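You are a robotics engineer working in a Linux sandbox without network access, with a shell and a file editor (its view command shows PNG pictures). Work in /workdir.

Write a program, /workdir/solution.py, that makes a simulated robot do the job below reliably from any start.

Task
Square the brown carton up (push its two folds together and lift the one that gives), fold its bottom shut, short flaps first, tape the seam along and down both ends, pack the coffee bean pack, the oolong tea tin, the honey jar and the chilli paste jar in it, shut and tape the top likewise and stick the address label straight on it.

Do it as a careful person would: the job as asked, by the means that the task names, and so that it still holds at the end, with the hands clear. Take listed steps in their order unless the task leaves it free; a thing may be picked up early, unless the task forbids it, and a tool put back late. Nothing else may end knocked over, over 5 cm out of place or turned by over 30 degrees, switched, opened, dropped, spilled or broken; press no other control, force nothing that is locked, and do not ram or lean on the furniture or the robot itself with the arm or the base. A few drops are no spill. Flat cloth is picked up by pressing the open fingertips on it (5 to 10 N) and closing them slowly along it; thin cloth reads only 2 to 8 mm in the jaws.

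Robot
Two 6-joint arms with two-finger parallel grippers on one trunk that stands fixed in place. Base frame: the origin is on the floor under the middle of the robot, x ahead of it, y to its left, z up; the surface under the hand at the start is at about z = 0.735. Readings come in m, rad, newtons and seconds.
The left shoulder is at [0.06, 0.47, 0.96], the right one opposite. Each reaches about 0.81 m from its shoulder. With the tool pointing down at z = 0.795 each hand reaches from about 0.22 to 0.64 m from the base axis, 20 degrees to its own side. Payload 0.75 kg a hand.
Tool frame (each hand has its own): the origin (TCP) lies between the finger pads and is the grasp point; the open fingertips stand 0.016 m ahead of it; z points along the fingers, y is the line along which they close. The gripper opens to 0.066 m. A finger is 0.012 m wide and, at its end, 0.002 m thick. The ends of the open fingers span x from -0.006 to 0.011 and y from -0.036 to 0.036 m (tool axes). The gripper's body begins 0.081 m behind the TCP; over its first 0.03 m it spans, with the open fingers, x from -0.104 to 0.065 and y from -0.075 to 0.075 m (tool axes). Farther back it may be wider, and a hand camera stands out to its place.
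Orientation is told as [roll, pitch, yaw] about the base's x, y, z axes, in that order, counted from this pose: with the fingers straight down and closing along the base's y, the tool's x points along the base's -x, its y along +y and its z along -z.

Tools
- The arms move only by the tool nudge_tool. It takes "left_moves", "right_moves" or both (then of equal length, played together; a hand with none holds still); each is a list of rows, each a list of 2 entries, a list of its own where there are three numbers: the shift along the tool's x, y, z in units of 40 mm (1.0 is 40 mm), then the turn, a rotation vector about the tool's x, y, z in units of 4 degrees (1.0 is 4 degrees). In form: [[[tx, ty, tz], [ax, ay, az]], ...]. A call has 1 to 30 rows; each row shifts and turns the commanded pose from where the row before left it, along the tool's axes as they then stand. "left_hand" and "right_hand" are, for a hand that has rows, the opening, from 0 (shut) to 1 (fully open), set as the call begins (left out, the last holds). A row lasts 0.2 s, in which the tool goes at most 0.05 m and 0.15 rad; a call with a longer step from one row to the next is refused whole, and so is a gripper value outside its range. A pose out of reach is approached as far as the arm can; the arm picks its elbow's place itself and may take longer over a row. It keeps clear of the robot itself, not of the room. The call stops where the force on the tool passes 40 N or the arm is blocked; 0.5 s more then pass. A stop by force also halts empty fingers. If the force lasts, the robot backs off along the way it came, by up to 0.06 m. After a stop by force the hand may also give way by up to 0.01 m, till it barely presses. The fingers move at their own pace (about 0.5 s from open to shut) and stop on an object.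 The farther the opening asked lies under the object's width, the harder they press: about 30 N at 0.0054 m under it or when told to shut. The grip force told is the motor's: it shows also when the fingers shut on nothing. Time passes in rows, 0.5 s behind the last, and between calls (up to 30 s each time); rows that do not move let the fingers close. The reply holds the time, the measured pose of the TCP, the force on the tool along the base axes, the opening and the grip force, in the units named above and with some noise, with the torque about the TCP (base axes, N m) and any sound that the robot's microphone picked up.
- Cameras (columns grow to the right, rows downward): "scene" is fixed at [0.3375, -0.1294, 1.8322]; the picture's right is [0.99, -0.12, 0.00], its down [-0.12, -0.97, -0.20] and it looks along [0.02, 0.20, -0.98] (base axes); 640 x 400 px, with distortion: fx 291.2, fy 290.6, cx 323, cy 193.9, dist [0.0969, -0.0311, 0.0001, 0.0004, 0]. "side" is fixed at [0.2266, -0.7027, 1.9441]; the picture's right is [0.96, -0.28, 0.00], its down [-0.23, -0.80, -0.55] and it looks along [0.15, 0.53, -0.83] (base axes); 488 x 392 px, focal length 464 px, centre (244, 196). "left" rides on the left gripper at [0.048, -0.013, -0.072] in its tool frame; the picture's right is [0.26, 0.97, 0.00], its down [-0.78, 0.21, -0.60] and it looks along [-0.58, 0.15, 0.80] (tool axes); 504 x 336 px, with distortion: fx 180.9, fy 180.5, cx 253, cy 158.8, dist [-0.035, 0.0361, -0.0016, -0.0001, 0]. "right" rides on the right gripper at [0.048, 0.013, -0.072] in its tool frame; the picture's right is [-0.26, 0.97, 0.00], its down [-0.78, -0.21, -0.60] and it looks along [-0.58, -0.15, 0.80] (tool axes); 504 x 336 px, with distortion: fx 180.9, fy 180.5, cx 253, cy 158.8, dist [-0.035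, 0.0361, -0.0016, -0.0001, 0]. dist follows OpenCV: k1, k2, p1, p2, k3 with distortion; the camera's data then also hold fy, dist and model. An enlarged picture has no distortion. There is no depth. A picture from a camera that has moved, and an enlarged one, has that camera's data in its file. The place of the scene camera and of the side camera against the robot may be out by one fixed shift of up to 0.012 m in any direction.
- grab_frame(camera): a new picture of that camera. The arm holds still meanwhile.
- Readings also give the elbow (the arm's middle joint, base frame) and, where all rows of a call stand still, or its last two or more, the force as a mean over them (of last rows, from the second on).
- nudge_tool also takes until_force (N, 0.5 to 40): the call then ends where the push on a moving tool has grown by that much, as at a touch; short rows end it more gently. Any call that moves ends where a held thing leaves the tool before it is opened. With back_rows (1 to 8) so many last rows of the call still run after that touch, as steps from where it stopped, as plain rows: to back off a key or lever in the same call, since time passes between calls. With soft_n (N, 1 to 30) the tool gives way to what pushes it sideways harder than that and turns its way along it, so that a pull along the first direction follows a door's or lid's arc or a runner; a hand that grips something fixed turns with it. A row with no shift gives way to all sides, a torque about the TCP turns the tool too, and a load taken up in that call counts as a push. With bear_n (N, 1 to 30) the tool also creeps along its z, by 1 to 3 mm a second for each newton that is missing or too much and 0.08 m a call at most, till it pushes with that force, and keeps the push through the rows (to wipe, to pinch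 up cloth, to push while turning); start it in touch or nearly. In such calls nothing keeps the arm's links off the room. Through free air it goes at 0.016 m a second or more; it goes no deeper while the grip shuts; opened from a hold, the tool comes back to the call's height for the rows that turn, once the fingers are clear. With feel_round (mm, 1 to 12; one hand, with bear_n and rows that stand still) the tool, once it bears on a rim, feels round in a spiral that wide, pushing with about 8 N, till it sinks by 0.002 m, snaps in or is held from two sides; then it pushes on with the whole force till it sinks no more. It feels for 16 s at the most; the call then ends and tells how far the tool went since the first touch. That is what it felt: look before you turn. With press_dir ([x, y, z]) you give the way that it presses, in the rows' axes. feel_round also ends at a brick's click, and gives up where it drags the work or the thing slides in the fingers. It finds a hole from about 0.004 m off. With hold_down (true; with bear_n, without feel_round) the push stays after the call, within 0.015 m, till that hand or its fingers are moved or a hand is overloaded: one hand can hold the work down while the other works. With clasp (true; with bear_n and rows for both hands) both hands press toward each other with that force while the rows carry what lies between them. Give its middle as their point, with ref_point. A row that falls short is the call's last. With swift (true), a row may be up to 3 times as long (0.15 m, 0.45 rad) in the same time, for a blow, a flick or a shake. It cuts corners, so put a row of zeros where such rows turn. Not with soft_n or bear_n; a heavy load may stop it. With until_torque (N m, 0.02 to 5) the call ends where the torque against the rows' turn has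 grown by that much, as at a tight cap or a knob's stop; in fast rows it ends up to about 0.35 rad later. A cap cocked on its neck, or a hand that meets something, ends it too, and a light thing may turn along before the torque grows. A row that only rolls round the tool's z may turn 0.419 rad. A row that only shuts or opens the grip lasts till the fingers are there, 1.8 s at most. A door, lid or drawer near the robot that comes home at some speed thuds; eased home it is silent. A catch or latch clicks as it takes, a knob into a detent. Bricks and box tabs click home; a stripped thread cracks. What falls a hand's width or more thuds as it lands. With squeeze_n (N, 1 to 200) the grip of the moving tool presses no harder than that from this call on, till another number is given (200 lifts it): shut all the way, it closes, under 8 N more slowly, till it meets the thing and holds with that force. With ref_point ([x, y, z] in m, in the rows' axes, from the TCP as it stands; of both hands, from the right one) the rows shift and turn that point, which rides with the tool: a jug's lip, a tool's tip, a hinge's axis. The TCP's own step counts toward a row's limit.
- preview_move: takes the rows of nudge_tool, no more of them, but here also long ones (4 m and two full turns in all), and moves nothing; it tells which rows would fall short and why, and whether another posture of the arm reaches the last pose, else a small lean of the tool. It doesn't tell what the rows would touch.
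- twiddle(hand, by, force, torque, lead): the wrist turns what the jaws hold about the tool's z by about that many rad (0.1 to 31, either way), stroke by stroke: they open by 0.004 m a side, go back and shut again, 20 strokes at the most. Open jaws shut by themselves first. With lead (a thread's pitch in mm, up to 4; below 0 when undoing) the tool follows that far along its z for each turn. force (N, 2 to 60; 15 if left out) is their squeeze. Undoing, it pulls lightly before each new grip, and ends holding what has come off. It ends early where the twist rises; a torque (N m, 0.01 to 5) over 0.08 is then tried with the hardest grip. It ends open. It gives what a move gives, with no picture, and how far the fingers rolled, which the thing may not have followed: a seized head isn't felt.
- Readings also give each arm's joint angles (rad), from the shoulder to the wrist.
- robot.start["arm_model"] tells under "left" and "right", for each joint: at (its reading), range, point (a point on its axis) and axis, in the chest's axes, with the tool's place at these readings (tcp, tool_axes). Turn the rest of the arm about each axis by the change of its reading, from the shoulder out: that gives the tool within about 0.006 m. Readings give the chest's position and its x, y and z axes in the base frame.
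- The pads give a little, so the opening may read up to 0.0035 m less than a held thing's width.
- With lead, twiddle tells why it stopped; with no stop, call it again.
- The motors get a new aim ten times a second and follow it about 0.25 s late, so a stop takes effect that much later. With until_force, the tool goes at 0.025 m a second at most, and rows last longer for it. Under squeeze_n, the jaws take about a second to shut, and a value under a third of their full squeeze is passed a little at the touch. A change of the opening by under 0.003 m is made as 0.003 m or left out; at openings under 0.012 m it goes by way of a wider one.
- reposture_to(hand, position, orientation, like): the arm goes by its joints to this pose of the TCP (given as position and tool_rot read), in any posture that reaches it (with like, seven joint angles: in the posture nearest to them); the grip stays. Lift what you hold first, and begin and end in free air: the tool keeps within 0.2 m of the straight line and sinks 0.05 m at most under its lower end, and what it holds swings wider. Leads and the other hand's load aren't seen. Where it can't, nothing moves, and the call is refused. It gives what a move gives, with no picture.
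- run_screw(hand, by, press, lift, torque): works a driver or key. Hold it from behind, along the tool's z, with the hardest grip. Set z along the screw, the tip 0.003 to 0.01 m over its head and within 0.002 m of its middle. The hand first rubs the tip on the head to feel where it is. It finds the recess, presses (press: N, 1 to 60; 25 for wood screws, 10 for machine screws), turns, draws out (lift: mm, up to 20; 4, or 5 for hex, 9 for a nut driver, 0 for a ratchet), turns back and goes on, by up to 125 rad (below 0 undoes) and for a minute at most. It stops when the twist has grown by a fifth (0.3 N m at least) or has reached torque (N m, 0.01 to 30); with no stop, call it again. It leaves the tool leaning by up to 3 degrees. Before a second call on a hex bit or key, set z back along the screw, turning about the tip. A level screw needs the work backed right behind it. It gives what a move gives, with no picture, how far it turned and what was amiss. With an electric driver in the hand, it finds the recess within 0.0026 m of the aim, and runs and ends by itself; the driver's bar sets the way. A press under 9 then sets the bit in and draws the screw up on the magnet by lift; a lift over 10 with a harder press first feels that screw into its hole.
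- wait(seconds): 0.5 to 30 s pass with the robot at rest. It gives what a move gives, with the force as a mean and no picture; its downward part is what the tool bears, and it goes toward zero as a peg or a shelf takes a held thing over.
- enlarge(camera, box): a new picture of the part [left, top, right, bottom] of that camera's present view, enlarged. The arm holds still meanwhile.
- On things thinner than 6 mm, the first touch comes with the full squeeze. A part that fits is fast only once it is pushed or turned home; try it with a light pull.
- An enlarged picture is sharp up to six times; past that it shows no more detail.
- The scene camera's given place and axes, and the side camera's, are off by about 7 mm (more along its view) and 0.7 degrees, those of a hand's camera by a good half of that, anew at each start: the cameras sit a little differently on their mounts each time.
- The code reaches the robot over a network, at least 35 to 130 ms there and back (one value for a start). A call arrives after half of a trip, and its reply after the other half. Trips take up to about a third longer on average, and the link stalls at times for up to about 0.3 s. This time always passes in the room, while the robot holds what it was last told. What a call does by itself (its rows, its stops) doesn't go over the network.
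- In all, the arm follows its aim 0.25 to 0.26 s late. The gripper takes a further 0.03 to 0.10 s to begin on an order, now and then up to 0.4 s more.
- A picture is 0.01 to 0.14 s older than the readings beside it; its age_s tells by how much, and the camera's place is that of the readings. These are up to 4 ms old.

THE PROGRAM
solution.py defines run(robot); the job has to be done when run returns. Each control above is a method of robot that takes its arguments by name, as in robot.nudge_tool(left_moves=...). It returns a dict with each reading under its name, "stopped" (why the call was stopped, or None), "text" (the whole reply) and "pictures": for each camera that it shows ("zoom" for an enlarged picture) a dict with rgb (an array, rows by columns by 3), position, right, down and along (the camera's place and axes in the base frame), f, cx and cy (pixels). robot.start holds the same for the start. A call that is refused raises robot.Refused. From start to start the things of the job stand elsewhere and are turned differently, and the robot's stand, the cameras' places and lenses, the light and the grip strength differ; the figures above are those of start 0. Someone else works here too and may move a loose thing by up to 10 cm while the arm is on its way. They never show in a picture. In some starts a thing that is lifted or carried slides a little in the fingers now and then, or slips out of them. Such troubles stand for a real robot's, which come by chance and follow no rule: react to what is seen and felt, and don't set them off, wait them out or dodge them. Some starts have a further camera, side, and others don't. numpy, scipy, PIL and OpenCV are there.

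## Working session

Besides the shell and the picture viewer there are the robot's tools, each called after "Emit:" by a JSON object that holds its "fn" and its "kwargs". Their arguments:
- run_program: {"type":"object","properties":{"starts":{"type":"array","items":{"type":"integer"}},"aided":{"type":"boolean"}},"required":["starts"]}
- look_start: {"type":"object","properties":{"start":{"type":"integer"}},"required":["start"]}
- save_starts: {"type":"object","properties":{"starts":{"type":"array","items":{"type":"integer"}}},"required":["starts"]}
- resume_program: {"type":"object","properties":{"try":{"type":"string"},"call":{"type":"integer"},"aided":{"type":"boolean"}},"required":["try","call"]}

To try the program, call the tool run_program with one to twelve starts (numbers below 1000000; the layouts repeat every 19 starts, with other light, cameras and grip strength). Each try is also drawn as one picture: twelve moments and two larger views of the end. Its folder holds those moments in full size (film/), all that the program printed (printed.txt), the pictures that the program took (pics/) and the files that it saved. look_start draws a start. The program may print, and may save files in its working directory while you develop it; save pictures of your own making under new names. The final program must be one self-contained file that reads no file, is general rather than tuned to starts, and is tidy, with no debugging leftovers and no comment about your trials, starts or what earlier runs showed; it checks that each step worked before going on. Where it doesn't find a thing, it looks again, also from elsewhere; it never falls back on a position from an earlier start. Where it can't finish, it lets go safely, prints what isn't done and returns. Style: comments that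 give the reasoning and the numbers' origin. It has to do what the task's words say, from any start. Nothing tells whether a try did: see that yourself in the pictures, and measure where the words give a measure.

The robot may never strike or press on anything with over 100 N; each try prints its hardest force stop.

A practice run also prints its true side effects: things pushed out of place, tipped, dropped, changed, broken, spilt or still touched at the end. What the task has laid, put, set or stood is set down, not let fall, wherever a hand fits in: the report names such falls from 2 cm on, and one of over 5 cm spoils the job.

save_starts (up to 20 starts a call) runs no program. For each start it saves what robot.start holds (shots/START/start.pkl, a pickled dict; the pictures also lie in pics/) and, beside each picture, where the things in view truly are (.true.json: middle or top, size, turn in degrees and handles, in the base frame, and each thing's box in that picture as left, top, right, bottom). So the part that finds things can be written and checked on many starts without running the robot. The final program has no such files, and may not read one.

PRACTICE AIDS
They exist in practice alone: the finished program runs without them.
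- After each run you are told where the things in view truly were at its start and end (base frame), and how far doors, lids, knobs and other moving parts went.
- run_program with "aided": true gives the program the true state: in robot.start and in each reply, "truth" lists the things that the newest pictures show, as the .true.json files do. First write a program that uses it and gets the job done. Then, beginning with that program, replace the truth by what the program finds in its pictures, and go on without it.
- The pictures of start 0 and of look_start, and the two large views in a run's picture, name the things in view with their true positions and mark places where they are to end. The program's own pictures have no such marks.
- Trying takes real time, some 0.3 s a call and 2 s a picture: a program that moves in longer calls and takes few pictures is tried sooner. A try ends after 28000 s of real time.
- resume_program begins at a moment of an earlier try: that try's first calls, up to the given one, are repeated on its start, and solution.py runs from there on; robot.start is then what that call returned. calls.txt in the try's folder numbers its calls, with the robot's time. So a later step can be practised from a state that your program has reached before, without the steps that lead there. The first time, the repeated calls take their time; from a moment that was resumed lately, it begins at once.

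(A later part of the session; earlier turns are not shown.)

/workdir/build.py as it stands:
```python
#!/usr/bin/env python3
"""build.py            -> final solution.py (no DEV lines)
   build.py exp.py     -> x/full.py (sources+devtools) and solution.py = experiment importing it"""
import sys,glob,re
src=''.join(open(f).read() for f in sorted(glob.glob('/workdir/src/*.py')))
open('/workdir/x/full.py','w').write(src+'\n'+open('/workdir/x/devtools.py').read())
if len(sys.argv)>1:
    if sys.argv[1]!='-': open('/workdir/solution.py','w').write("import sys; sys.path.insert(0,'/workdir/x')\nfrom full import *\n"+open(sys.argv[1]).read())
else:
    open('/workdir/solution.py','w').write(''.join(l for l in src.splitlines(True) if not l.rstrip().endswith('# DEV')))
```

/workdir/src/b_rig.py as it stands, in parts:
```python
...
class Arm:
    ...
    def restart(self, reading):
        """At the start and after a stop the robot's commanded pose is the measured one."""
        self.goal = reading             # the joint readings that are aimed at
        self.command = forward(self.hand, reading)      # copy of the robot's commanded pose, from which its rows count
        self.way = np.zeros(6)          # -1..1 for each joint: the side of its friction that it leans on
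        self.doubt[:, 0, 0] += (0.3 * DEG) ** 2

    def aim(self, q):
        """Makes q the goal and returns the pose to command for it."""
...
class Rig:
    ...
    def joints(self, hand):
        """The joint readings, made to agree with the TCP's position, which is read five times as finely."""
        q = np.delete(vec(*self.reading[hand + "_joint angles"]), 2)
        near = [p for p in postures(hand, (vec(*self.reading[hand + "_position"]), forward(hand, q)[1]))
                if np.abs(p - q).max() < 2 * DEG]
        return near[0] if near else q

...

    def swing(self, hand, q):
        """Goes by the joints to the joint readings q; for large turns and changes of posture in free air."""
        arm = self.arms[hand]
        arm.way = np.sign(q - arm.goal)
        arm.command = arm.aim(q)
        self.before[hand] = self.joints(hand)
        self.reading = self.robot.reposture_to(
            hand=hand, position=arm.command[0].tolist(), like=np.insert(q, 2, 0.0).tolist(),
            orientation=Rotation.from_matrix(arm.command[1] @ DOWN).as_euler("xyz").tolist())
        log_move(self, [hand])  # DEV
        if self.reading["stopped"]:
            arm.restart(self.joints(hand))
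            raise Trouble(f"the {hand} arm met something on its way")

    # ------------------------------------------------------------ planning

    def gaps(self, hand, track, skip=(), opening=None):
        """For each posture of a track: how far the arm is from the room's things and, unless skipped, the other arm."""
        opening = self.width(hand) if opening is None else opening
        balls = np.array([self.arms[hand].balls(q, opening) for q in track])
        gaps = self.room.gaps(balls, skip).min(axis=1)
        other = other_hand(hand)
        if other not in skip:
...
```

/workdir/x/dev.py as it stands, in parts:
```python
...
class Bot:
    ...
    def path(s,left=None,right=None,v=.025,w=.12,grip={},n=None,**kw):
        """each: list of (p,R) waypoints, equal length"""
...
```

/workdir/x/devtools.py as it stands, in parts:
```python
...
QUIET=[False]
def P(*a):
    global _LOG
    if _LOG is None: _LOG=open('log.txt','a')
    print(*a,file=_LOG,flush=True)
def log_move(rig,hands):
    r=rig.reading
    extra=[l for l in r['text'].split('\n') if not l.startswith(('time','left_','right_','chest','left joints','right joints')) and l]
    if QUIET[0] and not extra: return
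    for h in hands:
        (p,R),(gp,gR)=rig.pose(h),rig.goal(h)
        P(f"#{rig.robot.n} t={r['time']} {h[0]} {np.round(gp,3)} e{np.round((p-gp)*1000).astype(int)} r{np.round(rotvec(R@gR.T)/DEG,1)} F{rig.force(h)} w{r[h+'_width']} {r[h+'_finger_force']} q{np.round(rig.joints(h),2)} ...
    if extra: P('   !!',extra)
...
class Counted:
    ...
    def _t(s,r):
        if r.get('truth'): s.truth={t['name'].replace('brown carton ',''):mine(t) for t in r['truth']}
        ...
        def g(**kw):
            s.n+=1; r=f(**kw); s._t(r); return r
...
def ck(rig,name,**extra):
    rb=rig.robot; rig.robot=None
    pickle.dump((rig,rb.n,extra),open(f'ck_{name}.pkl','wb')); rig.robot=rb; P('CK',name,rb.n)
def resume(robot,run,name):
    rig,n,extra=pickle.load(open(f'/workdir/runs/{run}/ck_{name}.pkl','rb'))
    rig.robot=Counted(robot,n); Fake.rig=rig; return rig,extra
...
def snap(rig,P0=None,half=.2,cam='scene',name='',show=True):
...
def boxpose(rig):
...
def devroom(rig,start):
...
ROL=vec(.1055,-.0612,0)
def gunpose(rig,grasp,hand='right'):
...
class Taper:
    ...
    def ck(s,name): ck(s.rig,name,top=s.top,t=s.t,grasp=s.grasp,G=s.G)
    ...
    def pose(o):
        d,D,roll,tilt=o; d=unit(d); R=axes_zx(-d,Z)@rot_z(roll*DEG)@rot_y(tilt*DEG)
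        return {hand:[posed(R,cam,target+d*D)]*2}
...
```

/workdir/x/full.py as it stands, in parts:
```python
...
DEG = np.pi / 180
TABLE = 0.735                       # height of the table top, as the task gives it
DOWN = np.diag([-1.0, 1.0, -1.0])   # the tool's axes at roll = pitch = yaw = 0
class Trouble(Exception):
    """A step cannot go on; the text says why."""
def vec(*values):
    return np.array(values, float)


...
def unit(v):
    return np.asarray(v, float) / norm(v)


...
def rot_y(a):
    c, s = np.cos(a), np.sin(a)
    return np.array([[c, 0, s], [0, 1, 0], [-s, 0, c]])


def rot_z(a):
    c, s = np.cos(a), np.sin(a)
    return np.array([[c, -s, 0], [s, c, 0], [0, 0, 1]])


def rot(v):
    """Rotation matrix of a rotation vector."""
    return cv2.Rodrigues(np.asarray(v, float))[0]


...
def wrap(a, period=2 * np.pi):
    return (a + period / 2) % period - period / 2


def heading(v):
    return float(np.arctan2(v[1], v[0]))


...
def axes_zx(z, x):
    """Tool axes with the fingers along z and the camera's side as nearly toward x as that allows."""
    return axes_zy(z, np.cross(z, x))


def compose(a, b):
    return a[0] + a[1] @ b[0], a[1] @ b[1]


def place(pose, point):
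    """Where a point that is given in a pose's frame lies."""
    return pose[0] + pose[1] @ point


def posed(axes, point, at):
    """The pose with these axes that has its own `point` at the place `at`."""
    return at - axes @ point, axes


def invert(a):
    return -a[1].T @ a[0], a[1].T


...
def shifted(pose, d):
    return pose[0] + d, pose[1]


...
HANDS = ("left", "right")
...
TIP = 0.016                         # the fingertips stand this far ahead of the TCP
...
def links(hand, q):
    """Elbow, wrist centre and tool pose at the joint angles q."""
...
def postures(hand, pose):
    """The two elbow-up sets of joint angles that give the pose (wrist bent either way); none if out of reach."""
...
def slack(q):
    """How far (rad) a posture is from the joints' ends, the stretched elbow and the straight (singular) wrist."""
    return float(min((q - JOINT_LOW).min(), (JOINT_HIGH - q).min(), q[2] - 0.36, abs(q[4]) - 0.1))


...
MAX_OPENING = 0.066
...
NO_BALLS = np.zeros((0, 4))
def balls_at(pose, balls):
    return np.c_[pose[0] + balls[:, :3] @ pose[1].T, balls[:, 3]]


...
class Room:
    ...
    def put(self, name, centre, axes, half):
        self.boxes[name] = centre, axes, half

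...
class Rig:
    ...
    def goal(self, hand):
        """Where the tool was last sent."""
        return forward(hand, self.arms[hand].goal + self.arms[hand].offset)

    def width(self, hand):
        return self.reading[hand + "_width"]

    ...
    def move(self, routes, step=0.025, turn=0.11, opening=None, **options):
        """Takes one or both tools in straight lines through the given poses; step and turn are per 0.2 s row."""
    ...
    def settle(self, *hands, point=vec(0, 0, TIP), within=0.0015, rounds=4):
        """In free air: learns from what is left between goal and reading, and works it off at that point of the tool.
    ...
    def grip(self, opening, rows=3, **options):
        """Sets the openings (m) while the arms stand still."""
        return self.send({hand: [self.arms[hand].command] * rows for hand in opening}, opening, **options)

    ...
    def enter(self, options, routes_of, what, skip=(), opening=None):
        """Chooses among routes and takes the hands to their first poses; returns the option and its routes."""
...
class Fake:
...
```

```bash
cd /workdir && cat > src/d_steps.py <<'EOF'


# --------------------------------------------------------------------- steps

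POINT = vec(0, 0, TIP)
LONG, WIDE, CARD, FLAP = 0.1118, 0.0768, 0.0035, 0.076
SIDE = {"left": 1, "right": -1}
ROLLS = ((1, 1), (-1, -1), (1, -1), (-1, 1))
ROLLER, ROLLER_RADIUS = vec(0.1055, -0.0612, 0), 0.012
GUN_GRASP = vec(-0.073, -0.026, 0.004), rot_z(np.pi) @ DOWN
GUN_BALLS = np.array([[0.027 * np.cos(a), 0.027 * np.sin(a), 0, 0.027] for a in np.arange(8) * np.pi / 4]
                     + [[u, -0.026, 0, 0.022] for u in (-0.11, -0.145, -0.175)]
                     + [[0.07, -0.035, 0, 0.025], [0.1, -0.055, 0, 0.022]])


def aimed(head, dip, roll):
    return axes_zx(rot_z(head * DEG) @ rot_y(dip * DEG) @ X, roll * Z)


def tip_at(frame, axes, at):
    return compose(frame, posed(axes, POINT, at))


def hinge(out):
    return out * vec(WIDE, LONG, 0) - Z * 0.005 * abs(out[1])


def on_flap(out, angle, r, off=0.005):
    c, s = np.cos(angle * DEG), np.sin(angle * DEG)
    return hinge(out) + (Z * c - out * s) * r + (Z * s + out * c) * off


def with_flap(out, angle, pose):
    turn = rot(np.cross(out, Z) * angle * DEG)
    return hinge(out) + turn @ (pose[0] - hinge(out)), turn @ pose[1]


def drawn_back(pose, distance):
    return shifted(pose, -pose[1][:, 2] * distance)


def flap_push(top, out, head, along, roll, angles, steepest=50):
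    return [tip_at(top, aimed(head, np.clip(28 + a / 4, 28, steepest), roll),
                   on_flap(out, a, 0.06 - 0.008 * np.clip(a / 90, 0, 1)) + along) for a in angles]


class Job:
    def __init__(self, rig, eyes):
        self.rig, self.eyes = rig, eyes

    def standing(self, flaps=FLAP):
        top = self.eyes.standing()
        high = top[0][2] + flaps
        self.rig.room.put("carton", vec(*top[0][:2], (high + TABLE) / 2), top[1], vec(0.08, 0.115, (high - TABLE) / 2))
        return top

    def begin(self, options, routes_of, what, opening, skip=("carton",)):
        option, routes = self.rig.enter(options, routes_of, what, skip, opening)
        self.rig.settle(*routes, rounds=3)
        return option, routes

    def play(self, routes, first, last=None, **how):
        return self.rig.move({hand: route[first:last] for hand, route in routes.items()}, **how)

    def fold_short(self, start=-25):
        top = self.standing()

        def routes_of(rolls):
            return {hand: flap_push(top, Y * side, -90 * side, 0, roll, (start, 0, 30, 60, 90, 105, 70, 25), 45)
                    for (hand, side), roll in zip(SIDE.items(), rolls)}

        _, routes = self.begin(ROLLS, routes_of, "fold the short flaps", 0)
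        self.play(routes, 1, 6, step=0.01)
        self.eyes.note("short")  # DEV
        self.play(routes, 6, step=0.015)

    def fold_long(self):
        rig, top = self.rig, self.standing()

        def fork(angle, roll):
            return posed(aimed(90, 45, roll), POINT, on_flap(-Y, angle, 0.035, 0.006) + X * WIDE)

        def routes_of(rolls):
            left = [tip_at(top, aimed(-90, 45, rolls[0]), on_flap(Y, a, 0.05, 0.006) - X * 0.03) for a in (-10, 36, 66, 93)]
            right = [shifted(fork(-10, rolls[1]), -Y * 0.03)] + [fork(a, rolls[1]) for a in (30, 60, 87)]
            return {"left": left, "right": [compose(top, p) for p in right + [with_flap(X, 40, right[-1])]]}

        rolls, routes = self.begin(ROLLS, routes_of, "take the far flap", 0.025)
        rig.grip({"left": 0}, rows=1)
        self.play(routes, 1, 4, step=0.008)
        rig.settle(*HANDS, rounds=2)
        self.eyes.note("forked")  # DEV
        rig.grip({"right": 0})

        def turned(*angles):
            return [compose(top, with_flap(X, a, fork(87, rolls[1]))) for a in angles]

        rig.move({"right": turned(10, 20, 30, 41)}, step=0.005, turn=0.06)
        self.eyes.note("forty")  # DEV
        rig.move({"left": shifted(rig.goal("left"), top[1] @ vec(-0.01, 0.08, 0.05))}, step=0.015)
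        self.eyes.note("left off")  # DEV

        def near(option):
            return {"left": flap_push(top, -X, option[0], -Y * 0.055, option[1], (-25, 0, 25, 50, 70, 90))}

        _, routes = self.begin([(head, roll) for head in (-50, -60, -40) for roll in (-1, 1)], near, "fold the near flap", 0,
                               ("carton", "right"))
        self.play(routes, 1, 4, step=0.008)
        self.eyes.note("near 50")  # DEV
        self.play(routes, 4, step=0.008)
        rig.move({"left": shifted(rig.goal("left"), -Z * 0.02)}, step=0.008)
        self.eyes.note("near shut")  # DEV
        rig.move({"right": turned(25, 10)}, step=0.008)
        rig.grip({"right": 0.022}, rows=2)
        rig.move({"right": drawn_back(rig.goal("right"), 0.09)}, step=0.012)
        self.eyes.note("right out")  # DEV

        def far(option):
            return {"right": flap_push(top, X, option[0], -Y * 0.075, option[1], (-25, 0, 25, 50, 70, 90, 100))}

        _, pushed = self.begin([(head, roll) for head in (115, 105, 95) for roll in (-1, 1)], far, "fold the far flap", 0,
                               ("carton", "left"))
        self.play(pushed, 1, step=0.008)
        self.eyes.note("far shut")  # DEV
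        rig.move({"left": routes["left"][:2:-1], "right": pushed["right"][5:2:-1]}, step=0.012)
        rig.move({hand: shifted(rig.goal(hand), Z * 0.05 + Y * side * 0.05) for hand, side in SIDE.items()})

    def hold(self):
        top = self.standing(0.05)

        def routes_of(option):
            on = tip_at(top, aimed(-90, *option), vec(0, 0.072, CARD))
            return {"left": [shifted(on, Z * 0.075), shifted(on, -Z * 0.018)]}

        _, routes = self.begin([(dip, roll) for dip in (55, 48) for roll in (1, -1)], routes_of, "hold the flaps", MAX_OPENING)
        self.play(routes, 1, step=0.008)

    def take_gun(self):
        rig = self.rig
        self.gun_place = self.eyes.gun_on_table()
        at = compose(self.gun_place, GUN_GRASP)
        self.begin([0], lambda _: {"right": [shifted(at, Z * 0.07), at]}, "take the gun", 0.045, ("gun",))
        rig.move({"right": at}, step=0.012)
        rig.settle("right")
        rig.grip({"right": 0}, rows=5)
        rig.move({"right": [shifted(at, Z * 0.04), shifted(at, Z * 0.16)]}, step=0.015)
        del rig.room.boxes["gun"]
        self.feel_gun()

    def feel_gun(self):
        self.grasp = self.eyes.gun_in_hand()
        self.rig.arms["right"].load = balls_at(invert(self.grasp), GUN_BALLS)

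    def return_gun(self):
        rig = self.rig

        def down():
            return compose(self.gun_place, self.grasp)

        self.begin([0], lambda _: {"right": [shifted(down(), Z * 0.09)] * 2}, "put the gun back", None, ())
        self.feel_gun()
        rig.move({"right": shifted(down(), Z * 0.02)}, step=0.015)
        rig.settle("right", rounds=2)
        rig.move({"right": shifted(down(), -Z * 0.008)}, step=0.005)
        self.eyes.note("gun down")  # DEV
        rig.grip({"right": 0.045})
        rig.arms["right"].load = NO_BALLS
        rig.move({"right": shifted(rig.goal("right"), Z * 0.1)})
        self.eyes.gun_on_table()

    def strip(self):
        rig, top = self.rig, self.standing(CARD)
        wall = -(LONG + CARD / 2 + ROLLER_RADIUS)

        def gun(s, z, lean):
            u = -Z * np.cos(lean * DEG) - Y * np.sin(lean * DEG)
            return compose(top, compose(posed(np.c_[u, np.cross(u, X), -X], ROLLER, vec(0, s, z + CARD)), self.grasp))

        def route(lean):
            return {"right": [gun(wall - 0.025, 0.03, lean), gun(wall - 0.02, -0.035, lean), gun(wall, 0, lean),
                              gun(-0.1, 0.03, -5), gun(0.02, 0.012, -10)]}

        lean, _ = self.begin((-56, -50), route, "tape", None, ("carton", "table", "left"))
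        self.feel_gun()
        rig.move({"right": gun(wall - 0.01, -0.035, lean)}, step=0.012)
        rig.settle("right", rounds=2)
        self.eyes.note("at wall")  # DEV
        rig.move({"right": gun(wall + 0.014, -0.035, lean)}, step=0.005)
        self.eyes.note("on wall")  # DEV
        rig.move({"right": gun(wall + 0.014, 0.003, lean)}, step=0.005)
        self.eyes.note("wall up")  # DEV
        rig.move({"right": [gun(wall - 0.006, 0.0, lean), gun(wall - 0.004, 0.03, lean), gun(-0.104, 0.028, -5)]}, step=0.01, turn=0.1)
        self.feel_gun()
        rig.move({"right": gun(-0.104, 0.022, -5)})
        rig.settle("right", rounds=2)
        self.eyes.note("over top")  # DEV
        rig.move({"right": gun(-0.104, ROLLER_RADIUS - 0.018, -5)}, step=0.005)
        self.eyes.note("on top")  # DEV
        rig.move({"right": gun(0.025, ROLLER_RADIUS - 0.018, -10)}, step=0.006)
        self.eyes.note("rolled")  # DEV
        rig.move({"right": [gun(0.01, 0.04, -15), gun(-0.1, 0.1, -30)]}, step=0.012)
        self.eyes.note("lifted")  # DEV
        rig.move({"left": shifted(rig.goal("left"), Z * 0.09 + Y * 0.03)}, step=0.015)

    def turn(self, top, pair, angle, shift=vec(0, 0, 0)):
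        """One stroke: two fingertips on opposite walls turn the carton by `angle`."""
        rig = self.rig
        half = pair @ vec(WIDE, LONG, 0) + CARD / 2
        offset = np.cross(Z, pair) * np.sign(angle) * (0.06 if pair[0] else 0.045)
        sense = np.sign((rot_z(angle / 2) @ top[1] @ (pair * half + offset))[1])

        def tips(t, gap, up, rolls):
            axes = rot_z(angle * t) @ top[1]
            reach = half + gap + 0.005 + 0.007 * abs((axes @ pair)[0])
            return {hand: posed(aimed(-90 * side, 55, roll), POINT,
                                top[0] + shift * t + axes @ (pair * reach + offset) * side * sense + Z * up)
                    for (hand, side), roll in zip(SIDE.items(), rolls)}

        def routes_of(rolls):
            stops = [(0, 0.012, 0.04), (0, 0.012, -0.018)] + [(t, 0, -0.018) for t in np.linspace(0, 1, 9)]
            poses = [tips(*stop, rolls) for stop in stops + [(1, 0.012, -0.018), (1, 0.015, 0.04)]]
            return {hand: [p[hand] for p in poses] for hand in HANDS}

        _, routes = self.begin(ROLLS, routes_of, "turn the carton", 0)
        self.play(routes, 1, 3, step=0.015)
        self.play(routes, 3, step=0.012)
EOF
cat >> x/devtools.py <<'EOF'
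DRY=bool(os.environ.get('DRY'))
class TruthEyes:
    "stand-in for vision, from the truth"
    def __init__(s,rig,top): s.rig=rig; s.top=top; s.grasp=GUN_GRASP; s.cam='side'; s.gun=None; s.half=.22
    def look(s,half=None): snap(s.rig,s.top[0]-Z*.03,half or s.half,s.cam,show=False)
    def standing(s):
        if not DRY:
            snap(s.rig,s.top[0],.3,show=False); B=boxpose(s.rig); t=B[1][:,0]*vec(1,1,0); t=unit(t)*np.sign(t@s.top[1][:,1])
            s.top=(B[0]+Z*.051,np.c_[np.cross(t,Z),t,Z])
        P('   TOP',s.top[0],round(heading(s.top[1][:,0])/DEG,1)); return s.top
    def gun_on_table(s):
        if not DRY or s.gun is None:
            snap(s.rig,vec(.42,-.2,.76),.25,show=False); g=s.rig.robot.truth['red tape gun']; R=rot_z(g['yaw']*DEG); s.gun=(vec(*g['centre'])-R@vec(-.036,-.0095,0),R); P('   GUNAT',g['centre'],g['yaw'],g['tilt'])
        s.rig.room.put('gun',place(s.gun,vec(-.036,-.0095,0)),s.gun[1],vec(.155,.063,.029)); s.grasp=GUN_GRASP; return s.gun
    def gun_in_hand(s):
        if DRY: s.grasp=(GUN_GRASP[0],rot_y(-22*DEG)@GUN_GRASP[1]); return s.grasp
        snap(s.rig,cam='right',show=False); s.grasp=gunpose(s.rig,s.grasp); return s.grasp
    def note(s,tag):
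        rig=s.rig
        if DRY: return
        s.look(); T=rig.robot.truth; B=boxpose(rig)
        t=f"   > {tag}: "+' '.join(f"{''.join(w[0] for w in n.split())}={t['now']:.0f}" for n,t in sorted(T.items()) if 'now' in t and (abs(t['now'])>3 or 'bottom' in n) and n not in('right wall','back wall'))
        if B: t+=f" box {np.round(B[0],3)} {heading(B[1][:,0])/DEG:.0f} tilt {np.arccos(min(1,abs(B[1][2,1])))/DEG:.0f}"
        if len(rig.arms['right'].load) and 'red tape gun' in T:
            d=s.top[1].T@(place(compose(rig.pose('right'),invert(gunpose(rig,s.grasp))),ROL)-s.top[0]); t+=f" roller {np.round((d-Z*CARD)*1000)}"
        P(t,*[np.round((rig.pose(h)[0]-rig.goal(h)[0])*1000) for h in HANDS],[rig.width(h) for h in HANDS])
def devjob(robot,run,name,top=None):
    rig,ex=resume(robot,run,name); QUIET[0]=True
    if 'eyes' in ex: eyes=TruthEyes(rig,None); eyes.__dict__.update(ex['eyes']); job=Job(rig,eyes); job.__dict__.update(ex['job'])
    else:
        devroom(rig,7); rig.room.boxes.pop('red tape gun'); eyes=TruthEyes(rig,top); job=Job(rig,eyes); eyes.gun_on_table()
    return job,rig,eyes
def ckj(job,name): ck(job.rig,name,eyes={k:v for k,v in job.eyes.__dict__.items() if k!='rig'},job={k:v for k,v in job.__dict__.items() if k not in('rig','eyes')})
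EOF
cat > e1.py <<'EOF'
def run(robot):
    job,rig,eyes=devjob(robot,'038_start7','short',(vec(.45,.046,.912),np.eye(3)))
    rig.move({h:shifted(rig.goal(h),Z*.06+Y*.06*SIDE[h]) for h in HANDS})
    job.fold_long(); eyes.note('free'); ckj(job,'free')
    job.hold(); eyes.note('held'); ckj(job,'held')
    if not DRY and min(rig.robot.truth[k+' bottom flap']['now'] for k in ('front','back'))<75: return
    job.take_gun(); ckj(job,'gun'); job.strip(); ckj(job,'strip'); job.return_gun(); ckj(job,'back')
    job.turn(job.standing(CARD),X,-100*DEG); eyes.note('turn1')
    if DRY: eyes.top=(eyes.top[0],rot_z(-100*DEG))
    else: eyes.top=(eyes.top[0],rot_z(-100*DEG)@eyes.top[1])
    top=job.standing(CARD); job.turn(top,Y,wrap(np.pi-heading(top[1][:,0]))); eyes.top=(eyes.top[0],np.eye(3)); eyes.note('turn2'); ckj(job,'turned')
EOF
./build.py e1.py && ./dry 7 && grep -E 'CHOICE|FAIL' /tmp/dry/log.txt
```

```text
                             ~~~~~~~~~~~^^^^^^^^^^^^^^^^^^^^^^^^^^^^^^^^^^^^^^^^^
  File "/workdir/x/full.py", line 438, in choose
    raise Trouble(f"there is no room or reach to {what}")
full.Trouble: there is no room or reach to fold the far flap
   CHOICE take the far flap 0.84 (1, 1)
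   CHOICE fold the near flap 0.91 (-40, -1)
   CHOICE fold the far flap 0.0 None
```

```bash
cd /workdir && python3 - <<'EOF'
s=open('src/d_steps.py').read()
s=s.replace("-Y * 0.075, option[1], (-25, 0, 25, 50, 70, 90, 100))}","-Y * 0.088, option[1], (-22, 0, 25, 50, 70, 90, 100))}").replace("for head in (115, 105, 95) for roll","for head in (110, 100, 90, 80) for roll")
open('src/d_steps.py','w').write(s)
EOF
./build.py e1.py && ./dry 7 && grep -E 'CHOICE|FAIL' /tmp/dry/log.txt
```

```text
                             ~~~~~~~~~~~^^^^^^^^^^^^^^^^^^^^^^^^^^^^^^^^^^^^^^^^^
  File "/workdir/x/full.py", line 438, in choose
    raise Trouble(f"there is no room or reach to {what}")
full.Trouble: there is no room or reach to turn the carton
   CHOICE take the far flap 0.84 (1, 1)
   CHOICE fold the near flap 0.91 (-40, -1)
   CHOICE fold the far flap 1.0 (80, -1)
   CHOICE hold the flaps 1.0 (55, 1)
   CHOICE take the gun 1.0 0
   CHOICE tape 1.0 -56
   CHOICE put the gun back 1.0 0
   CHOICE turn the carton 0.0 None
```

```bash
cd /workdir && python3 - <<'EOF'
s=open('src/d_steps.py').read()
s=s.replace("""        def tips(t, gap, up, rolls):
""","""        def tips(t, gap, up, dip, rolls):
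""").replace("aimed(-90 * side, 55, roll), POINT,","aimed(-90 * side, dip, roll), POINT,").replace("""        def routes_of(rolls):
            stops""","""        def routes_of(option):
            stops""").replace("tips(*stop, rolls)","tips(*stop, *option)").replace('self.begin(ROLLS, routes_of, "turn the carton", 0)','self.begin([(dip, rolls) for dip in (55, 45, 36) for rolls in ROLLS], routes_of, "turn the carton", 0)')
open('src/d_steps.py','w').write(s)
s=open('e1.py').read()
s=s.replace("job.turn(job.standing(CARD),X,-100*DEG)","top=job.standing(CARD); job.turn(top,X,-100*DEG,(vec(.41,.02,0)-top[0])*vec(1,1,0))").replace("eyes.top=(eyes.top[0],rot_z(-100*DEG))","eyes.top=(vec(.41,.02,.912),rot_z(-100*DEG))").replace("job.turn(top,Y,wrap(np.pi-heading(top[1][:,0])))","job.turn(top,Y,wrap(np.pi-heading(top[1][:,0])),(vec(.41,.02,0)-top[0])*vec(1,1,0))")
open('e1.py','w').write(s)
EOF
./build.py e1.py && ./dry 7 && grep -E 'CHOICE|FAIL' /tmp/dry/log.txt | tail -3
```

```text
dry ok, rows 380
   CHOICE put the gun back 1.0 0
   CHOICE turn the carton 0.11 (45, (1, 1))
   CHOICE turn the carton 1.0 (55, (1, 1))
```

Emit:
{"fn": "resume_program", "kwargs": {"try": "038_start7", "call": 84, "aided": true}}

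```text
start 7: the program crashed; ended at 117 s after 2 calls; force stops 0; side effects: none; picture: runs/072_start7/film.png
truly, at the start (base frame, m): brown carton middle [0.361, 0.13, 0.737], turned -91.0 degrees; coffee bean pack middle [0.369, 0.528, 0.779], turned -28.0 degrees; brown carton inside top [0.316, 0.131, 0.813], turned -91.0 degrees; oolong tea tin middle [0.449, 0.486, 0.776], turned -28.0 degrees; honey jar middle [0.327, 0.449, 0.771], turned -28.0 degrees; chilli paste jar middle [0.406, 0.406, 0.765], turned -28.0 degrees; address label middle [0.394, -0.356, 0.81], turned -90.0 degrees; label feeder middle [0.42, -0.356, 0.772], turned -90.0 degrees; red tape gun middle [0.419, -0.195, 0.764], turned 4.0 degrees; flat produce tray middle [0.388, 0.467, 0.742], turned -28.0 degrees; brown carton left bottom flap middle [0.276, 0.166, 0.743], turned to 0.0 degrees (shut 90.0, open 0.0); brown carton left wall middle [0.361, 0.165, 0.743], turned to 2.0 degrees (shut 90.0, open 0.0); brown carton front bottom flap middle [0.272, 0.131, 0.737], turned to 0.0 degrees (shut 90.0, open 0.0)
truly, at the end (base frame, m): brown carton middle [0.364, 0.044, 0.861], turned -89.0 degrees; coffee bean pack middle [0.369, 0.528, 0.779], turned -28.0 degrees; brown carton inside top [0.441, 0.046, 0.906], turned -89.0 degrees; oolong tea tin middle [0.449, 0.486, 0.776], turned -28.0 degrees; honey jar middle [0.327, 0.449, 0.771], turned -28.0 degrees; chilli paste jar middle [0.406, 0.406, 0.765], turned -28.0 degrees; address label middle [0.394, -0.356, 0.81], turned -90.0 degrees; brown carton right bottom flap middle [0.444, -0.039, 0.932], turned to 52.1 degrees (shut 90.0, open 0.0); brown carton left bottom flap middle [0.438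, 0.125, 0.932], turned to 50.9 degrees (shut 90.0, open 0.0); brown carton front bottom flap middle [0.364, 0.044, 0.95], turned to 0.6 degrees (shut 90.0, open 0.0); brown carton right wall middle [0.443, -0.069, 0.861], turned to 87.4 degrees (shut 90.0, open 0.0); brown carton left wall middle [0.438, 0.154, 0.861], turned to 87.4 degrees (shut 90.0, open 0.0); brown carton back bottom flap middle [0.517, 0.041, 0.95], turned to 0.4 degrees (shut 90.0, open 0.0); brown carton back wall middle [0.518, 0.041, 0.861], turned to 92.6 degrees (shut 90.0, open 0.0); brown carton right top flap middle [0.443, -0.069, 0.777], turned to 0.2 degrees (shut 90.0, open 0.0); brown carton left top flap middle [0.438, 0.154, 0.777], turned to 0.0 degrees (shut 90.0, open 0.0)
truly, parts that move: brown carton left bottom flap turns from 90 (shut) to 0 (open) degrees: 0 at the start, -0.6 to 95.7 on the way, 50.9 at the end; brown carton left wall turns from 90 (shut) to 0 (open) degrees: 2 at the start, 2 to 135 on the way, 87.4 at the end; brown carton front bottom flap turns from 90 (shut) to 0 (open) degrees: 0 at the start, 0 to 0.8 on the way, 0.6 at the end; brown carton left top flap turns from 90 (shut) to 0 (open) degrees: 0 at the start, 0 to 0 on the way, 0 at the end; brown carton front top flap turns from 90 (shut) to 0 (open) degrees: 0 at the start, -0.1 to 1.6 on the way, 0.5 at the end; brown carton back wall turns from 90 (shut) to 0 (open) degrees: 178 at the start, 45 to 178 on the way, 92.6 at the end; brown carton back bottom flap turns from 90 (shut) to 0 (open) degrees: 0 at the start, 0 to 1.2 on the way, 0.4 at the end; brown carton right wall turns from 90 (shut) to 0 (open) degrees: 2 at the start, 2 to 135 on the way, 87.4 at the end
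Traceback (most recent call last):
  File "solution.py", line 4, in run
    job,rig,eyes=devjob(robot,'038_start7','short',(vec(.45,.046,.912),np.eye(3)))
                 ~~~~~~^^^^^^^^^^^^^^^^^^^^^^^^^^^^^^^^^^^^^^^^^^^^^^^^^^^^^^^^^^^
  File "/workdir/x/full.py", line 916, in devjob
    devroom(rig,7); rig.room.boxes.pop('red tape gun'); eyes=TruthEyes(rig,top); job=Job(rig,eyes); eyes.gun_on_table()
                                                                                                    ~~~~~~~~~~~~~~~~~^^
  File "/workdir/x/full.py", line 898, in gun_on_table
    snap(s.rig,vec(.42,-.2,.76),.25,show=False); g=s.rig.robot.truth['red tape gun']; R=rot_z(g['yaw']*DEG); s.gun=(vec(*g['centre'])-R@vec(-.036,-.0095,0),R); P('   GUNAT',g['centre'],g['yaw'],g['tilt'])
                                                   ~~~~~~~~~~~~~~~~~^^^^^^^^^^^^^^^^
KeyError: 'red tape gun'
```

```bash
cd /workdir && python3 - <<'EOF'
s=open('x/devtools.py').read()
s=s.replace("g=s.rig.robot.truth['red tape gun']; R=rot_z(g['yaw']*DEG); s.gun=","g=s.g=s.rig.robot.truth.get('red tape gun',s.g); R=rot_z(g['yaw']*DEG); s.gun=")
s=s.replace("devroom(rig,7); rig.room.boxes.pop('red tape gun'); eyes=TruthEyes(rig,top);","tr=devroom(rig,7); rig.room.boxes.pop('red tape gun'); eyes=TruthEyes(rig,top); eyes.g=tr['red tape gun'];")
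open('x/devtools.py','w').write(s)
EOF
./build.py e1.py && ./dry 7
```

```text
dry ok, rows 380
```

Emit:
{"fn": "resume_program", "kwargs": {"try": "038_start7", "call": 84, "aided": true}}

```text
start 7: the program crashed; ended at 193 s after 62 calls; force stops 0; side effects: pc carton back bottom is still touched; pc carton front bottom is still touched; pc gun is still touched; picture: runs/073_start7/film.png
truly, at the start (base frame, m): brown carton middle [0.361, 0.13, 0.737], turned -91.0 degrees; coffee bean pack middle [0.369, 0.528, 0.779], turned -28.0 degrees; brown carton inside top [0.316, 0.131, 0.813], turned -91.0 degrees; oolong tea tin middle [0.449, 0.486, 0.776], turned -28.0 degrees; honey jar middle [0.327, 0.449, 0.771], turned -28.0 degrees; chilli paste jar middle [0.406, 0.406, 0.765], turned -28.0 degrees; address label middle [0.394, -0.356, 0.81], turned -90.0 degrees; label feeder middle [0.42, -0.356, 0.772], turned -90.0 degrees; red tape gun middle [0.419, -0.195, 0.764], turned 4.0 degrees; flat produce tray middle [0.388, 0.467, 0.742], turned -28.0 degrees; brown carton left bottom flap middle [0.276, 0.166, 0.743], turned to 0.0 degrees (shut 90.0, open 0.0); brown carton left wall middle [0.361, 0.165, 0.743], turned to 2.0 degrees (shut 90.0, open 0.0); brown carton front bottom flap middle [0.272, 0.131, 0.737], turned to 0.0 degrees (shut 90.0, open 0.0)
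truly, at the end (base frame, m): brown carton middle [0.37, 0.045, 0.861], turned -93.0 degrees; coffee bean pack middle [0.369, 0.528, 0.779], turned -28.0 degrees; brown carton inside top [0.447, 0.041, 0.906], turned -93.0 degrees; oolong tea tin middle [0.449, 0.486, 0.776], turned -28.0 degrees; honey jar middle [0.327, 0.449, 0.771], turned -28.0 degrees; chilli paste jar middle [0.406, 0.406, 0.765], turned -28.0 degrees; address label middle [0.394, -0.356, 0.81], turned -90.0 degrees; brown carton left bottom flap middle [0.452, 0.114, 0.908], turned to 90.0 degrees (shut 90.0, open 0.0); red tape gun middle [0.415, -0.195, 0.901], turned 4.0 degrees; brown carton left wall middle [0.454, 0.153, 0.861], turned to 90.2 degrees (shut 90.0, open 0.0); brown carton back bottom flap middle [0.486, 0.039, 0.913], turned to 88.2 degrees (shut 90.0, open 0.0); brown carton front bottom flap middle [0.408, 0.043, 0.912], turned to 90.3 degrees (shut 90.0, open 0.0); brown carton back wall middle [0.524, 0.037, 0.861], turned to 89.8 degrees (shut 90.0, open 0.0); brown carton right bottom flap middle [0.442, -0.033, 0.908], turned to 90.0 degrees (shut 90.0, open 0.0); brown carton left top flap middle [0.454, 0.153, 0.777], turned to 0.0 degrees (shut 90.0, open 0.0); brown carton right wall middle [0.44, -0.071, 0.861], turned to 90.2 degrees (shut 90.0, open 0.0)
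truly, parts that move: brown carton left bottom flap turns from 90 (shut) to 0 (open) degrees: 0 at the start, 0 to 92.2 on the way, 90 at the end; brown carton left wall turns from 90 (shut) to 0 (open) degrees: 2 at the start, 2 to 90.2 on the way, 90.2 at the end; brown carton front bottom flap turns from 90 (shut) to 0 (open) degrees: 0 at the start, 0 to 90.3 on the way, 90.3 at the end; brown carton right bottom flap turns from 90 (shut) to 0 (open) degrees: 52.1 at the start, 52.1 to 90.2 on the way, 90 at the end; brown carton right wall turns from 90 (shut) to 0 (open) degrees: 87.4 at the start, 87.4 to 90.2 on the way, 90.2 at the end; brown carton back bottom flap turns from 90 (shut) to 0 (open) degrees: 0.4 at the start, 0.1 to 90.3 on the way, 88.2 at the end; brown carton back wall turns from 90 (shut) to 0 (open) degrees: 92.6 at the start, 89.8 to 92.6 on the way, 89.8 at the end; brown carton right top flap turns from 90 (shut) to 0 (open) degrees: 0.2 at the start, 0.2 to 0.2 on the way, 0.2 at the end
Traceback (most recent call last):
  File "solution.py", line 9, in run
    job.take_gun(); ckj(job,'gun'); job.strip(); ckj(job,'strip'); job.return_gun(); ckj(job,'back')
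                                    ~~~~~~~~~^^
  File "/workdir/x/full.py", line 677, in strip
    lean, _ = self.begin((-56, -50), route, "tape", None, ("carton", "table", "left"))
              ~~~~~~~~~~^^^^^^^^^^^^^^^^^^^^^^^^^^^^^^^^^^^^^^^^^^^^^^^^^^^^^^^^^^^^^^
  File "/workdir/x/full.py", line 552, in begin
    option, routes = self.rig.enter(options, routes_of, what, skip, opening)
                     ~~~~~~~~~~~~~~^^^^^^^^^^^^^^^^^^^^^^^^^^^^^^^^^^^^^^^^^
  File "/workdir/x/full.py", line 493, in enter
    self.travel(hand, track[0])
    ~~~~~~~~~~~^^^^^^^^^^^^^^^^
  File "/workdir/x/full.py", line 470, in travel
    self.swing(hand, stop)
    ~~~~~~~~~~^^^^^^^^^^^^
  File "/workdir/x/full.py", line 395, in swing
    self.reading = self.robot.reposture_to(
                   ~~~~~~~~~~~~~~~~~~~~~~~^
  File "/workdir/x/full.py", line 754, in g
    s.n+=1; r=f(**kw); s._t(r); return r
              ~^^^^^^
Refused: it found no way there; nothing moved
```

```bash
cd /workdir && C=190 ./L 6 260 | head -40; tail -3 runs/073_start7/calls.txt | cut -c1-400
```

```text
/workdir/runs/073_start7
   GUNAT [0.4315, -0.1926, 0.764] 4.6 0
   TOP [0.4507 0.0451 0.9122] 1.3
   CHOICE take the far flap 0.94 (1, 1)
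   > forked: bbf=0 fbf=1 lbf=91 lw=89 rbf=85 box [0.451 0.044 0.861] -87 tilt 0 [-1. -1. -0.] [0. 1. 1.] [0.0, 0.0248]
   > forty: bbf=34 fbf=1 lbf=92 lw=89 rbf=86 box [0.446 0.047 0.862] -89 tilt 0 [-1. -1. -1.] [-3.  2.  1.] [0.0, 0.0033]
   > left off: bbf=34 fbf=1 lbf=84 lw=89 rbf=86 box [0.446 0.047 0.862] -89 tilt 1 [ 1. -2. -3.] [-3.  2.  2.] [0.0, 0.0033]
   CHOICE fold the near flap 1.0 (-40, -1)
   > near 50: bbf=36 fbf=35 lbf=85 rbf=86 box [0.455 0.043 0.863] -91 tilt 1 [-9. -9.  6.] [ 2. -4.  3.] [0.0, 0.003]
   > near shut: bbf=36 fbf=90 lbf=90 rbf=90 box [0.455 0.044 0.863] -92 tilt 1 [-1. -7. 22.] [ 1. -3.  3.] [0.0, 0.003]
   > right out: bbf=14 fbf=90 lbf=90 lw=90 rbf=90 box [0.455 0.045 0.861] -92 tilt 0 [ 0. -7. 22.] [-3.  0. -6.] [0.0, 0.0215]
   CHOICE fold the far flap 0.89 (80, -1)
   > far shut: bbf=90 fbf=90 lbf=90 lw=90 rbf=90 box [0.455 0.044 0.861] -92 tilt 0 [ 0. -7. 21.] [ 4.  0. 12.] [0.0, 0.0]
   > free: bbf=46 fbf=50 lbf=87 lw=90 rbf=87 box [0.455 0.044 0.861] -93 tilt 0 [-0.  0. -2.] [ 2.  0. -1.] [0.0, 0.0]
CK free 126
   TOP [0.455  0.0442 0.9123] -2.9
   CHOICE hold the flaps 1.0 (55, 1)
   > held: bbf=88 fbf=90 lbf=90 lw=90 rbf=90 box [0.457 0.044 0.861] -93 tilt 0 [ 5. -2. 17.] [ 0. -1. -1.] [0.0651, 0.0]
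CK held 133
   GUNAT [0.4315, -0.1926, 0.764] 4.6 0
   CHOICE take the gun 1.0 0
   GUN phi 27.0 at [-0.0759 -0.026   0.0011] wobble [0.2 1.2] res [-1.  1.  0.  1.  1. -0.] tilt 28
CK gun 144
   TOP [0.4571 0.0437 0.9122] -2.8
   CHOICE tape 1.0 -56
           ~~~~~~~~~~~~^^
Refused: it found no way there; nothing moved
143 193.1 s nudge_tool
144 193.2 s grab_frame
145 193.3 s enlarge
```

View /workdir/v/m.png

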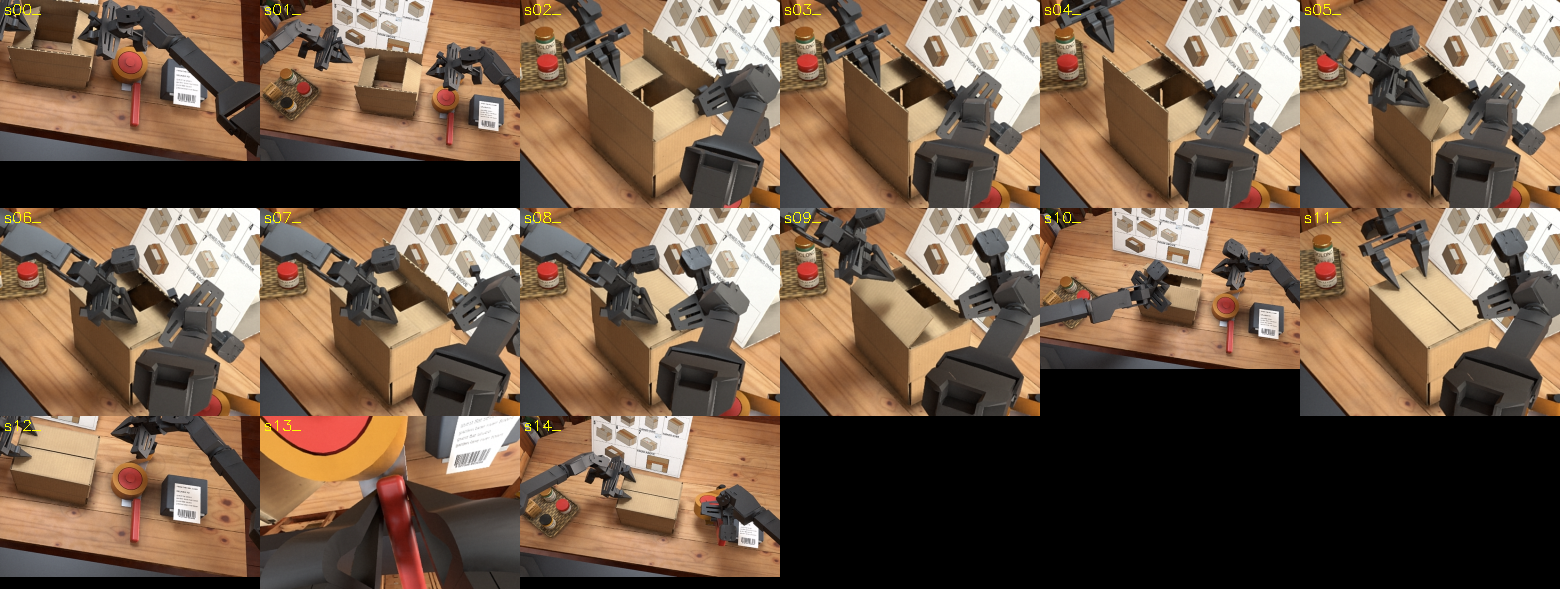

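```bash
cd /workdir; cat > /tmp/t.py <<'EOF'
import sys; sys.path.insert(0,'/workdir/x')
import os; os.environ['DRY']='1'; os.chdir('/tmp')
from full import *
job,rig,eyes=devjob(Fake(7),'073_start7','gun'); arm=rig.arms['right']; print(arm.goal)
wall=-.1255
for x,y,z in ((.457,.044,.912),(.40,.0,.912),(.40,.0,.841),(.44,.0,.841),(.41,.1,.841)):
  for yaw in (0,15,30):
    top=(vec(x,y,z),rot_z(yaw*DEG))
    def gun(s, z, lean):
        u = -Z * np.cos(lean * DEG) - Y * np.sin(lean * DEG)
        return compose(top, compose(posed(np.c_[u, np.cross(u, X), -X], ROLLER, vec(0, s, z + CARD)), job.grasp))
    print(x,y,z,yaw,end=' ')
    for p in (gun(wall-.02,-.035,-56),gun(-.1,.03,-5),gun(.025,.012,-10)):
        q=postures('right',p); print(np.round(q[0],2) if q else None,np.round(links('right',q[0])[1],2) if q else None,end=' ')
    print()
EOF
python3 /tmp/t.py
```

```text
[ 0.6704  0.2867  1.6425 -0.0589  1.2853 -2.5931]
0.457 0.044 0.912 0 [ 0.52  0.08  2.47 -2.97  0.73 -2.19] [ 0.28 -0.35  1.  ] [ 1.02  0.2   1.47 -1.07  1.    1.49] [ 0.28 -0.11  1.21] [ 1.13  0.55  1.01 -1.04  1.11  1.52] [ 0.28 -0.01  1.19] 
0.457 0.044 0.912 15 [ 0.27  0.28  2.15  2.52  0.68 -1.69] [ 0.38 -0.38  1.  ] [ 0.87  0.18  1.49 -0.91  0.65  1.2 ] [ 0.32 -0.16  1.21] [ 1.05  0.42  1.21 -0.96  0.78  1.37] [ 0.3  -0.06  1.19] 
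0.457 0.044 0.912 30 [ 0.19  0.54  1.68  1.92  0.75 -1.21] [ 0.5  -0.38  1.  ] [ 0.73  0.25  1.4  -0.37  0.42  0.53] [ 0.38 -0.18  1.21] [ 0.95  0.37  1.3  -0.68  0.49  1.  ] [ 0.33 -0.09  1.19] 
0.4 0.0 0.912 0 [ 0.46 -0.1   2.72 -3.06  0.79 -2.13] [ 0.22 -0.39  1.  ] [ 1.1  -0.02  1.75 -1.12  1.04  1.6 ] [ 0.22 -0.16  1.21] [ 1.2   0.3   1.4  -1.12  1.11  1.7 ] [ 0.22 -0.06  1.19] 
0.4 0.0 0.912 15 [ 0.17  0.13  2.4   2.45  0.79 -1.7 ] [ 0.33 -0.42  1.  ] [ 0.92 -0.05  1.78 -1.    0.65  1.32] [ 0.27 -0.2   1.21] [ 1.11  0.19  1.56 -1.09  0.78  1.56] [ 0.24 -0.1   1.19] 
0.4 0.0 0.912 30 [ 0.11  0.39  1.96  1.96  0.86 -1.34] [ 0.44 -0.43  1.  ] [ 0.75  0.01  1.72 -0.47  0.36  0.65] [ 0.32 -0.23  1.21] [ 1.    0.14  1.64 -0.89  0.45  1.24] [ 0.27 -0.14  1.19] 
0.4 0.0 0.841 0 [ 0.46  0.29  2.73 -3.08  1.19 -2.1 ] [ 0.22 -0.39  0.93] [ 1.1   0.05  1.92 -1.26  0.95  1.85] [ 0.22 -0.16  1.14] [ 1.2   0.36  1.56 -1.23  1.02  1.92] [ 0.22 -0.06  1.12] 
0.4 0.0 0.841 15 [ 0.17  0.39  2.4   2.58  1.01 -1.9 ] [ 0.33 -0.42  0.93] [ 0.92  0.02  1.95 -1.32  0.56  1.7 ] [ 0.27 -0.2   1.14] [ 1.11  0.26  1.71 -1.31  0.7   1.86] [ 0.24 -0.1   1.12] 
0.4 0.0 0.841 30 [ 0.11  0.57  1.97  2.09  0.94 -1.56] [ 0.44 -0.43  0.93] [ 0.75  0.07  1.89 -1.06  0.19  1.25] [ 0.32 -0.23  1.14] [ 1.    0.21  1.79 -1.37  0.36  1.75] [ 0.27 -0.14  1.12] 
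0.44 0.0 0.841 0 [ 0.38  0.32  2.6   3.12  1.09 -2.09] [ 0.26 -0.39  0.93] [ 1.    0.11  1.84 -1.26  0.87  1.8 ] [ 0.26 -0.16  1.14] [ 1.12  0.41  1.48 -1.22  0.96  1.86] [ 0.26 -0.06  1.12] 
0.44 0.0 0.841 15 [ 0.15  0.45  2.26  2.52  0.94 -1.83] [ 0.37 -0.42  0.93] [ 0.83  0.09  1.85 -1.27  0.49  1.61] [ 0.31 -0.2   1.14] [ 1.03  0.32  1.62 -1.28  0.63  1.78] [ 0.28 -0.1   1.12] 
0.44 0.0 0.841 30 [ 0.1   0.65  1.79  2.02  0.9  -1.45] [ 0.48 -0.43  0.93] [ 0.68  0.16  1.76 -0.7   0.15  0.86] [ 0.36 -0.23  1.14] [ 0.92  0.28  1.68 -1.25  0.29  1.59] [ 0.31 -0.14  1.12] 
0.41 0.1 0.841 0 [ 0.81  0.36  2.49 -2.68  1.05 -2.23] [ 0.23 -0.29  0.93] [ 1.18  0.34  1.5  -1.18  1.07  1.75] [ 0.23 -0.06  1.14] [ 1.25  0.72  0.95 -1.11  1.17  1.69] [0.23 0.04 1.12] 
0.41 0.1 0.841 15 [ 0.49  0.45  2.24  2.92  0.87 -1.99] [ 0.34 -0.32  0.93] [ 1.04  0.29  1.58 -1.19  0.7   1.6 ] [ 0.28 -0.1   1.14] [ 1.18  0.57  1.2  -1.13  0.83  1.63] [ 0.25 -0.    1.12] 
0.41 0.1 0.841 30 [ 0.35  0.63  1.83  2.3   0.78 -1.58] [ 0.45 -0.33  0.93] [ 0.9   0.32  1.53 -0.97  0.36  1.21] [ 0.33 -0.13  1.14] [ 1.09  0.5   1.33 -1.07  0.5   1.46] [ 0.28 -0.04  1.12] 
```

```bash
cd /workdir && python3 - <<'EOF'
s=open('src/b_rig.py').read()
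old=s[s.index("    def swing(self, hand, q):"):s.index("    # ------------------------------------------------------------ planning")]
new='''    def swing(self, hand, q, splits=3):
        """Goes by the joints to the joint readings q; for large turns and changes of posture in free air.

        The robot refuses a way that strays far from the straight line, so a refused way is taken in two parts."""
        arm = self.arms[hand]
        start, way, command = arm.goal, arm.way, arm.command
        arm.way = np.sign(q - arm.goal)
        arm.command = arm.aim(q)
        self.before[hand] = self.joints(hand)
        try:
            self.reading = self.robot.reposture_to(
                hand=hand, position=arm.command[0].tolist(), like=np.insert(q, 2, 0.0).tolist(),
                orientation=Rotation.from_matrix(arm.command[1] @ DOWN).as_euler("xyz").tolist())
        except self.robot.Refused:
            arm.goal, arm.way, arm.command = start, way, command
            P('   refused',start,q)  # DEV
            if not splits:
                raise Trouble(f"the {hand} arm finds no way to turn its joints") from None
            self.swing(hand, max((start + (q - start) * t for t in (0.5, 0.4, 0.6)), key=lambda p: min(slack(p), 0.15)),
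                       splits - 1)
            return self.swing(hand, q, splits - 1)
        log_move(self, [hand])  # DEV
        if self.reading["stopped"]:
            arm.restart(self.joints(hand))
            raise Trouble(f"the {hand} arm met something on its way")

'''
s=s.replace(old,new); open('src/b_rig.py','w').write(s)
s=open('x/devtools.py').read()
s=s.replace("            s.n+=1; r=f(**kw); s._t(r); return r","            r=f(**kw); s.n+=1; s._t(r); return r")
open('x/devtools.py','w').write(s)
EOF
cat > e1.py <<'EOF'
def run(robot):
    job,rig,eyes=devjob(robot,'073_start7','gun')
    job.strip(); ckj(job,'strip'); job.return_gun(); ckj(job,'back')
    top=job.standing(CARD); job.turn(top,X,-100*DEG,(vec(.41,.02,0)-top[0])*vec(1,1,0)); eyes.note('turn1')
    if DRY: eyes.top=(vec(.41,.02,.912),rot_z(-100*DEG))
    else: eyes.top=(eyes.top[0],rot_z(-100*DEG)@eyes.top[1])
    top=job.standing(CARD); job.turn(top,Y,wrap(np.pi-heading(top[1][:,0])),(vec(.41,.02,0)-top[0])*vec(1,1,0)); eyes.top=(eyes.top[0],np.eye(3)); eyes.note('turn2'); ckj(job,'turned')
    job.hold(); job.take_gun(); job.strip(); job.return_gun(); eyes.note('taped'); ckj(job,'taped')
EOF
./build.py e1.py && ./dry 7 && grep -E 'CHOICE|FAIL' /tmp/dry/log.txt; grep -c . runs/073_start7/calls.txt; grep -i refus runs/*/calls.txt | head -3
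```

```text
                             ~~~~~~~~~~~^^^^^^^^^^^^^^^^^^^^^^^^^^^^^^^^^^^^^^^^^
  File "/workdir/x/full.py", line 450, in choose
    raise Trouble(f"there is no room or reach to {what}")
full.Trouble: there is no room or reach to turn the carton
   CHOICE tape 1.0 -56
   CHOICE put the gun back 1.0 0
   CHOICE turn the carton 0.0 None
145
```

```bash
cd /workdir && sed -i 's/-100\*DEG/100*DEG/g' e1.py && ./build.py e1.py && ./dry 7 && grep -E 'CHOICE|FAIL' /tmp/dry/log.txt
```

```text
                             ~~~~~~~~~~~^^^^^^^^^^^^^^^^^^^^^^^^^^^^^^^^^^^^^^^^^
  File "/workdir/x/full.py", line 450, in choose
    raise Trouble(f"there is no room or reach to {what}")
full.Trouble: there is no room or reach to turn the carton
   CHOICE tape 1.0 -56
   CHOICE put the gun back 1.0 0
   CHOICE turn the carton 0.0 None
```

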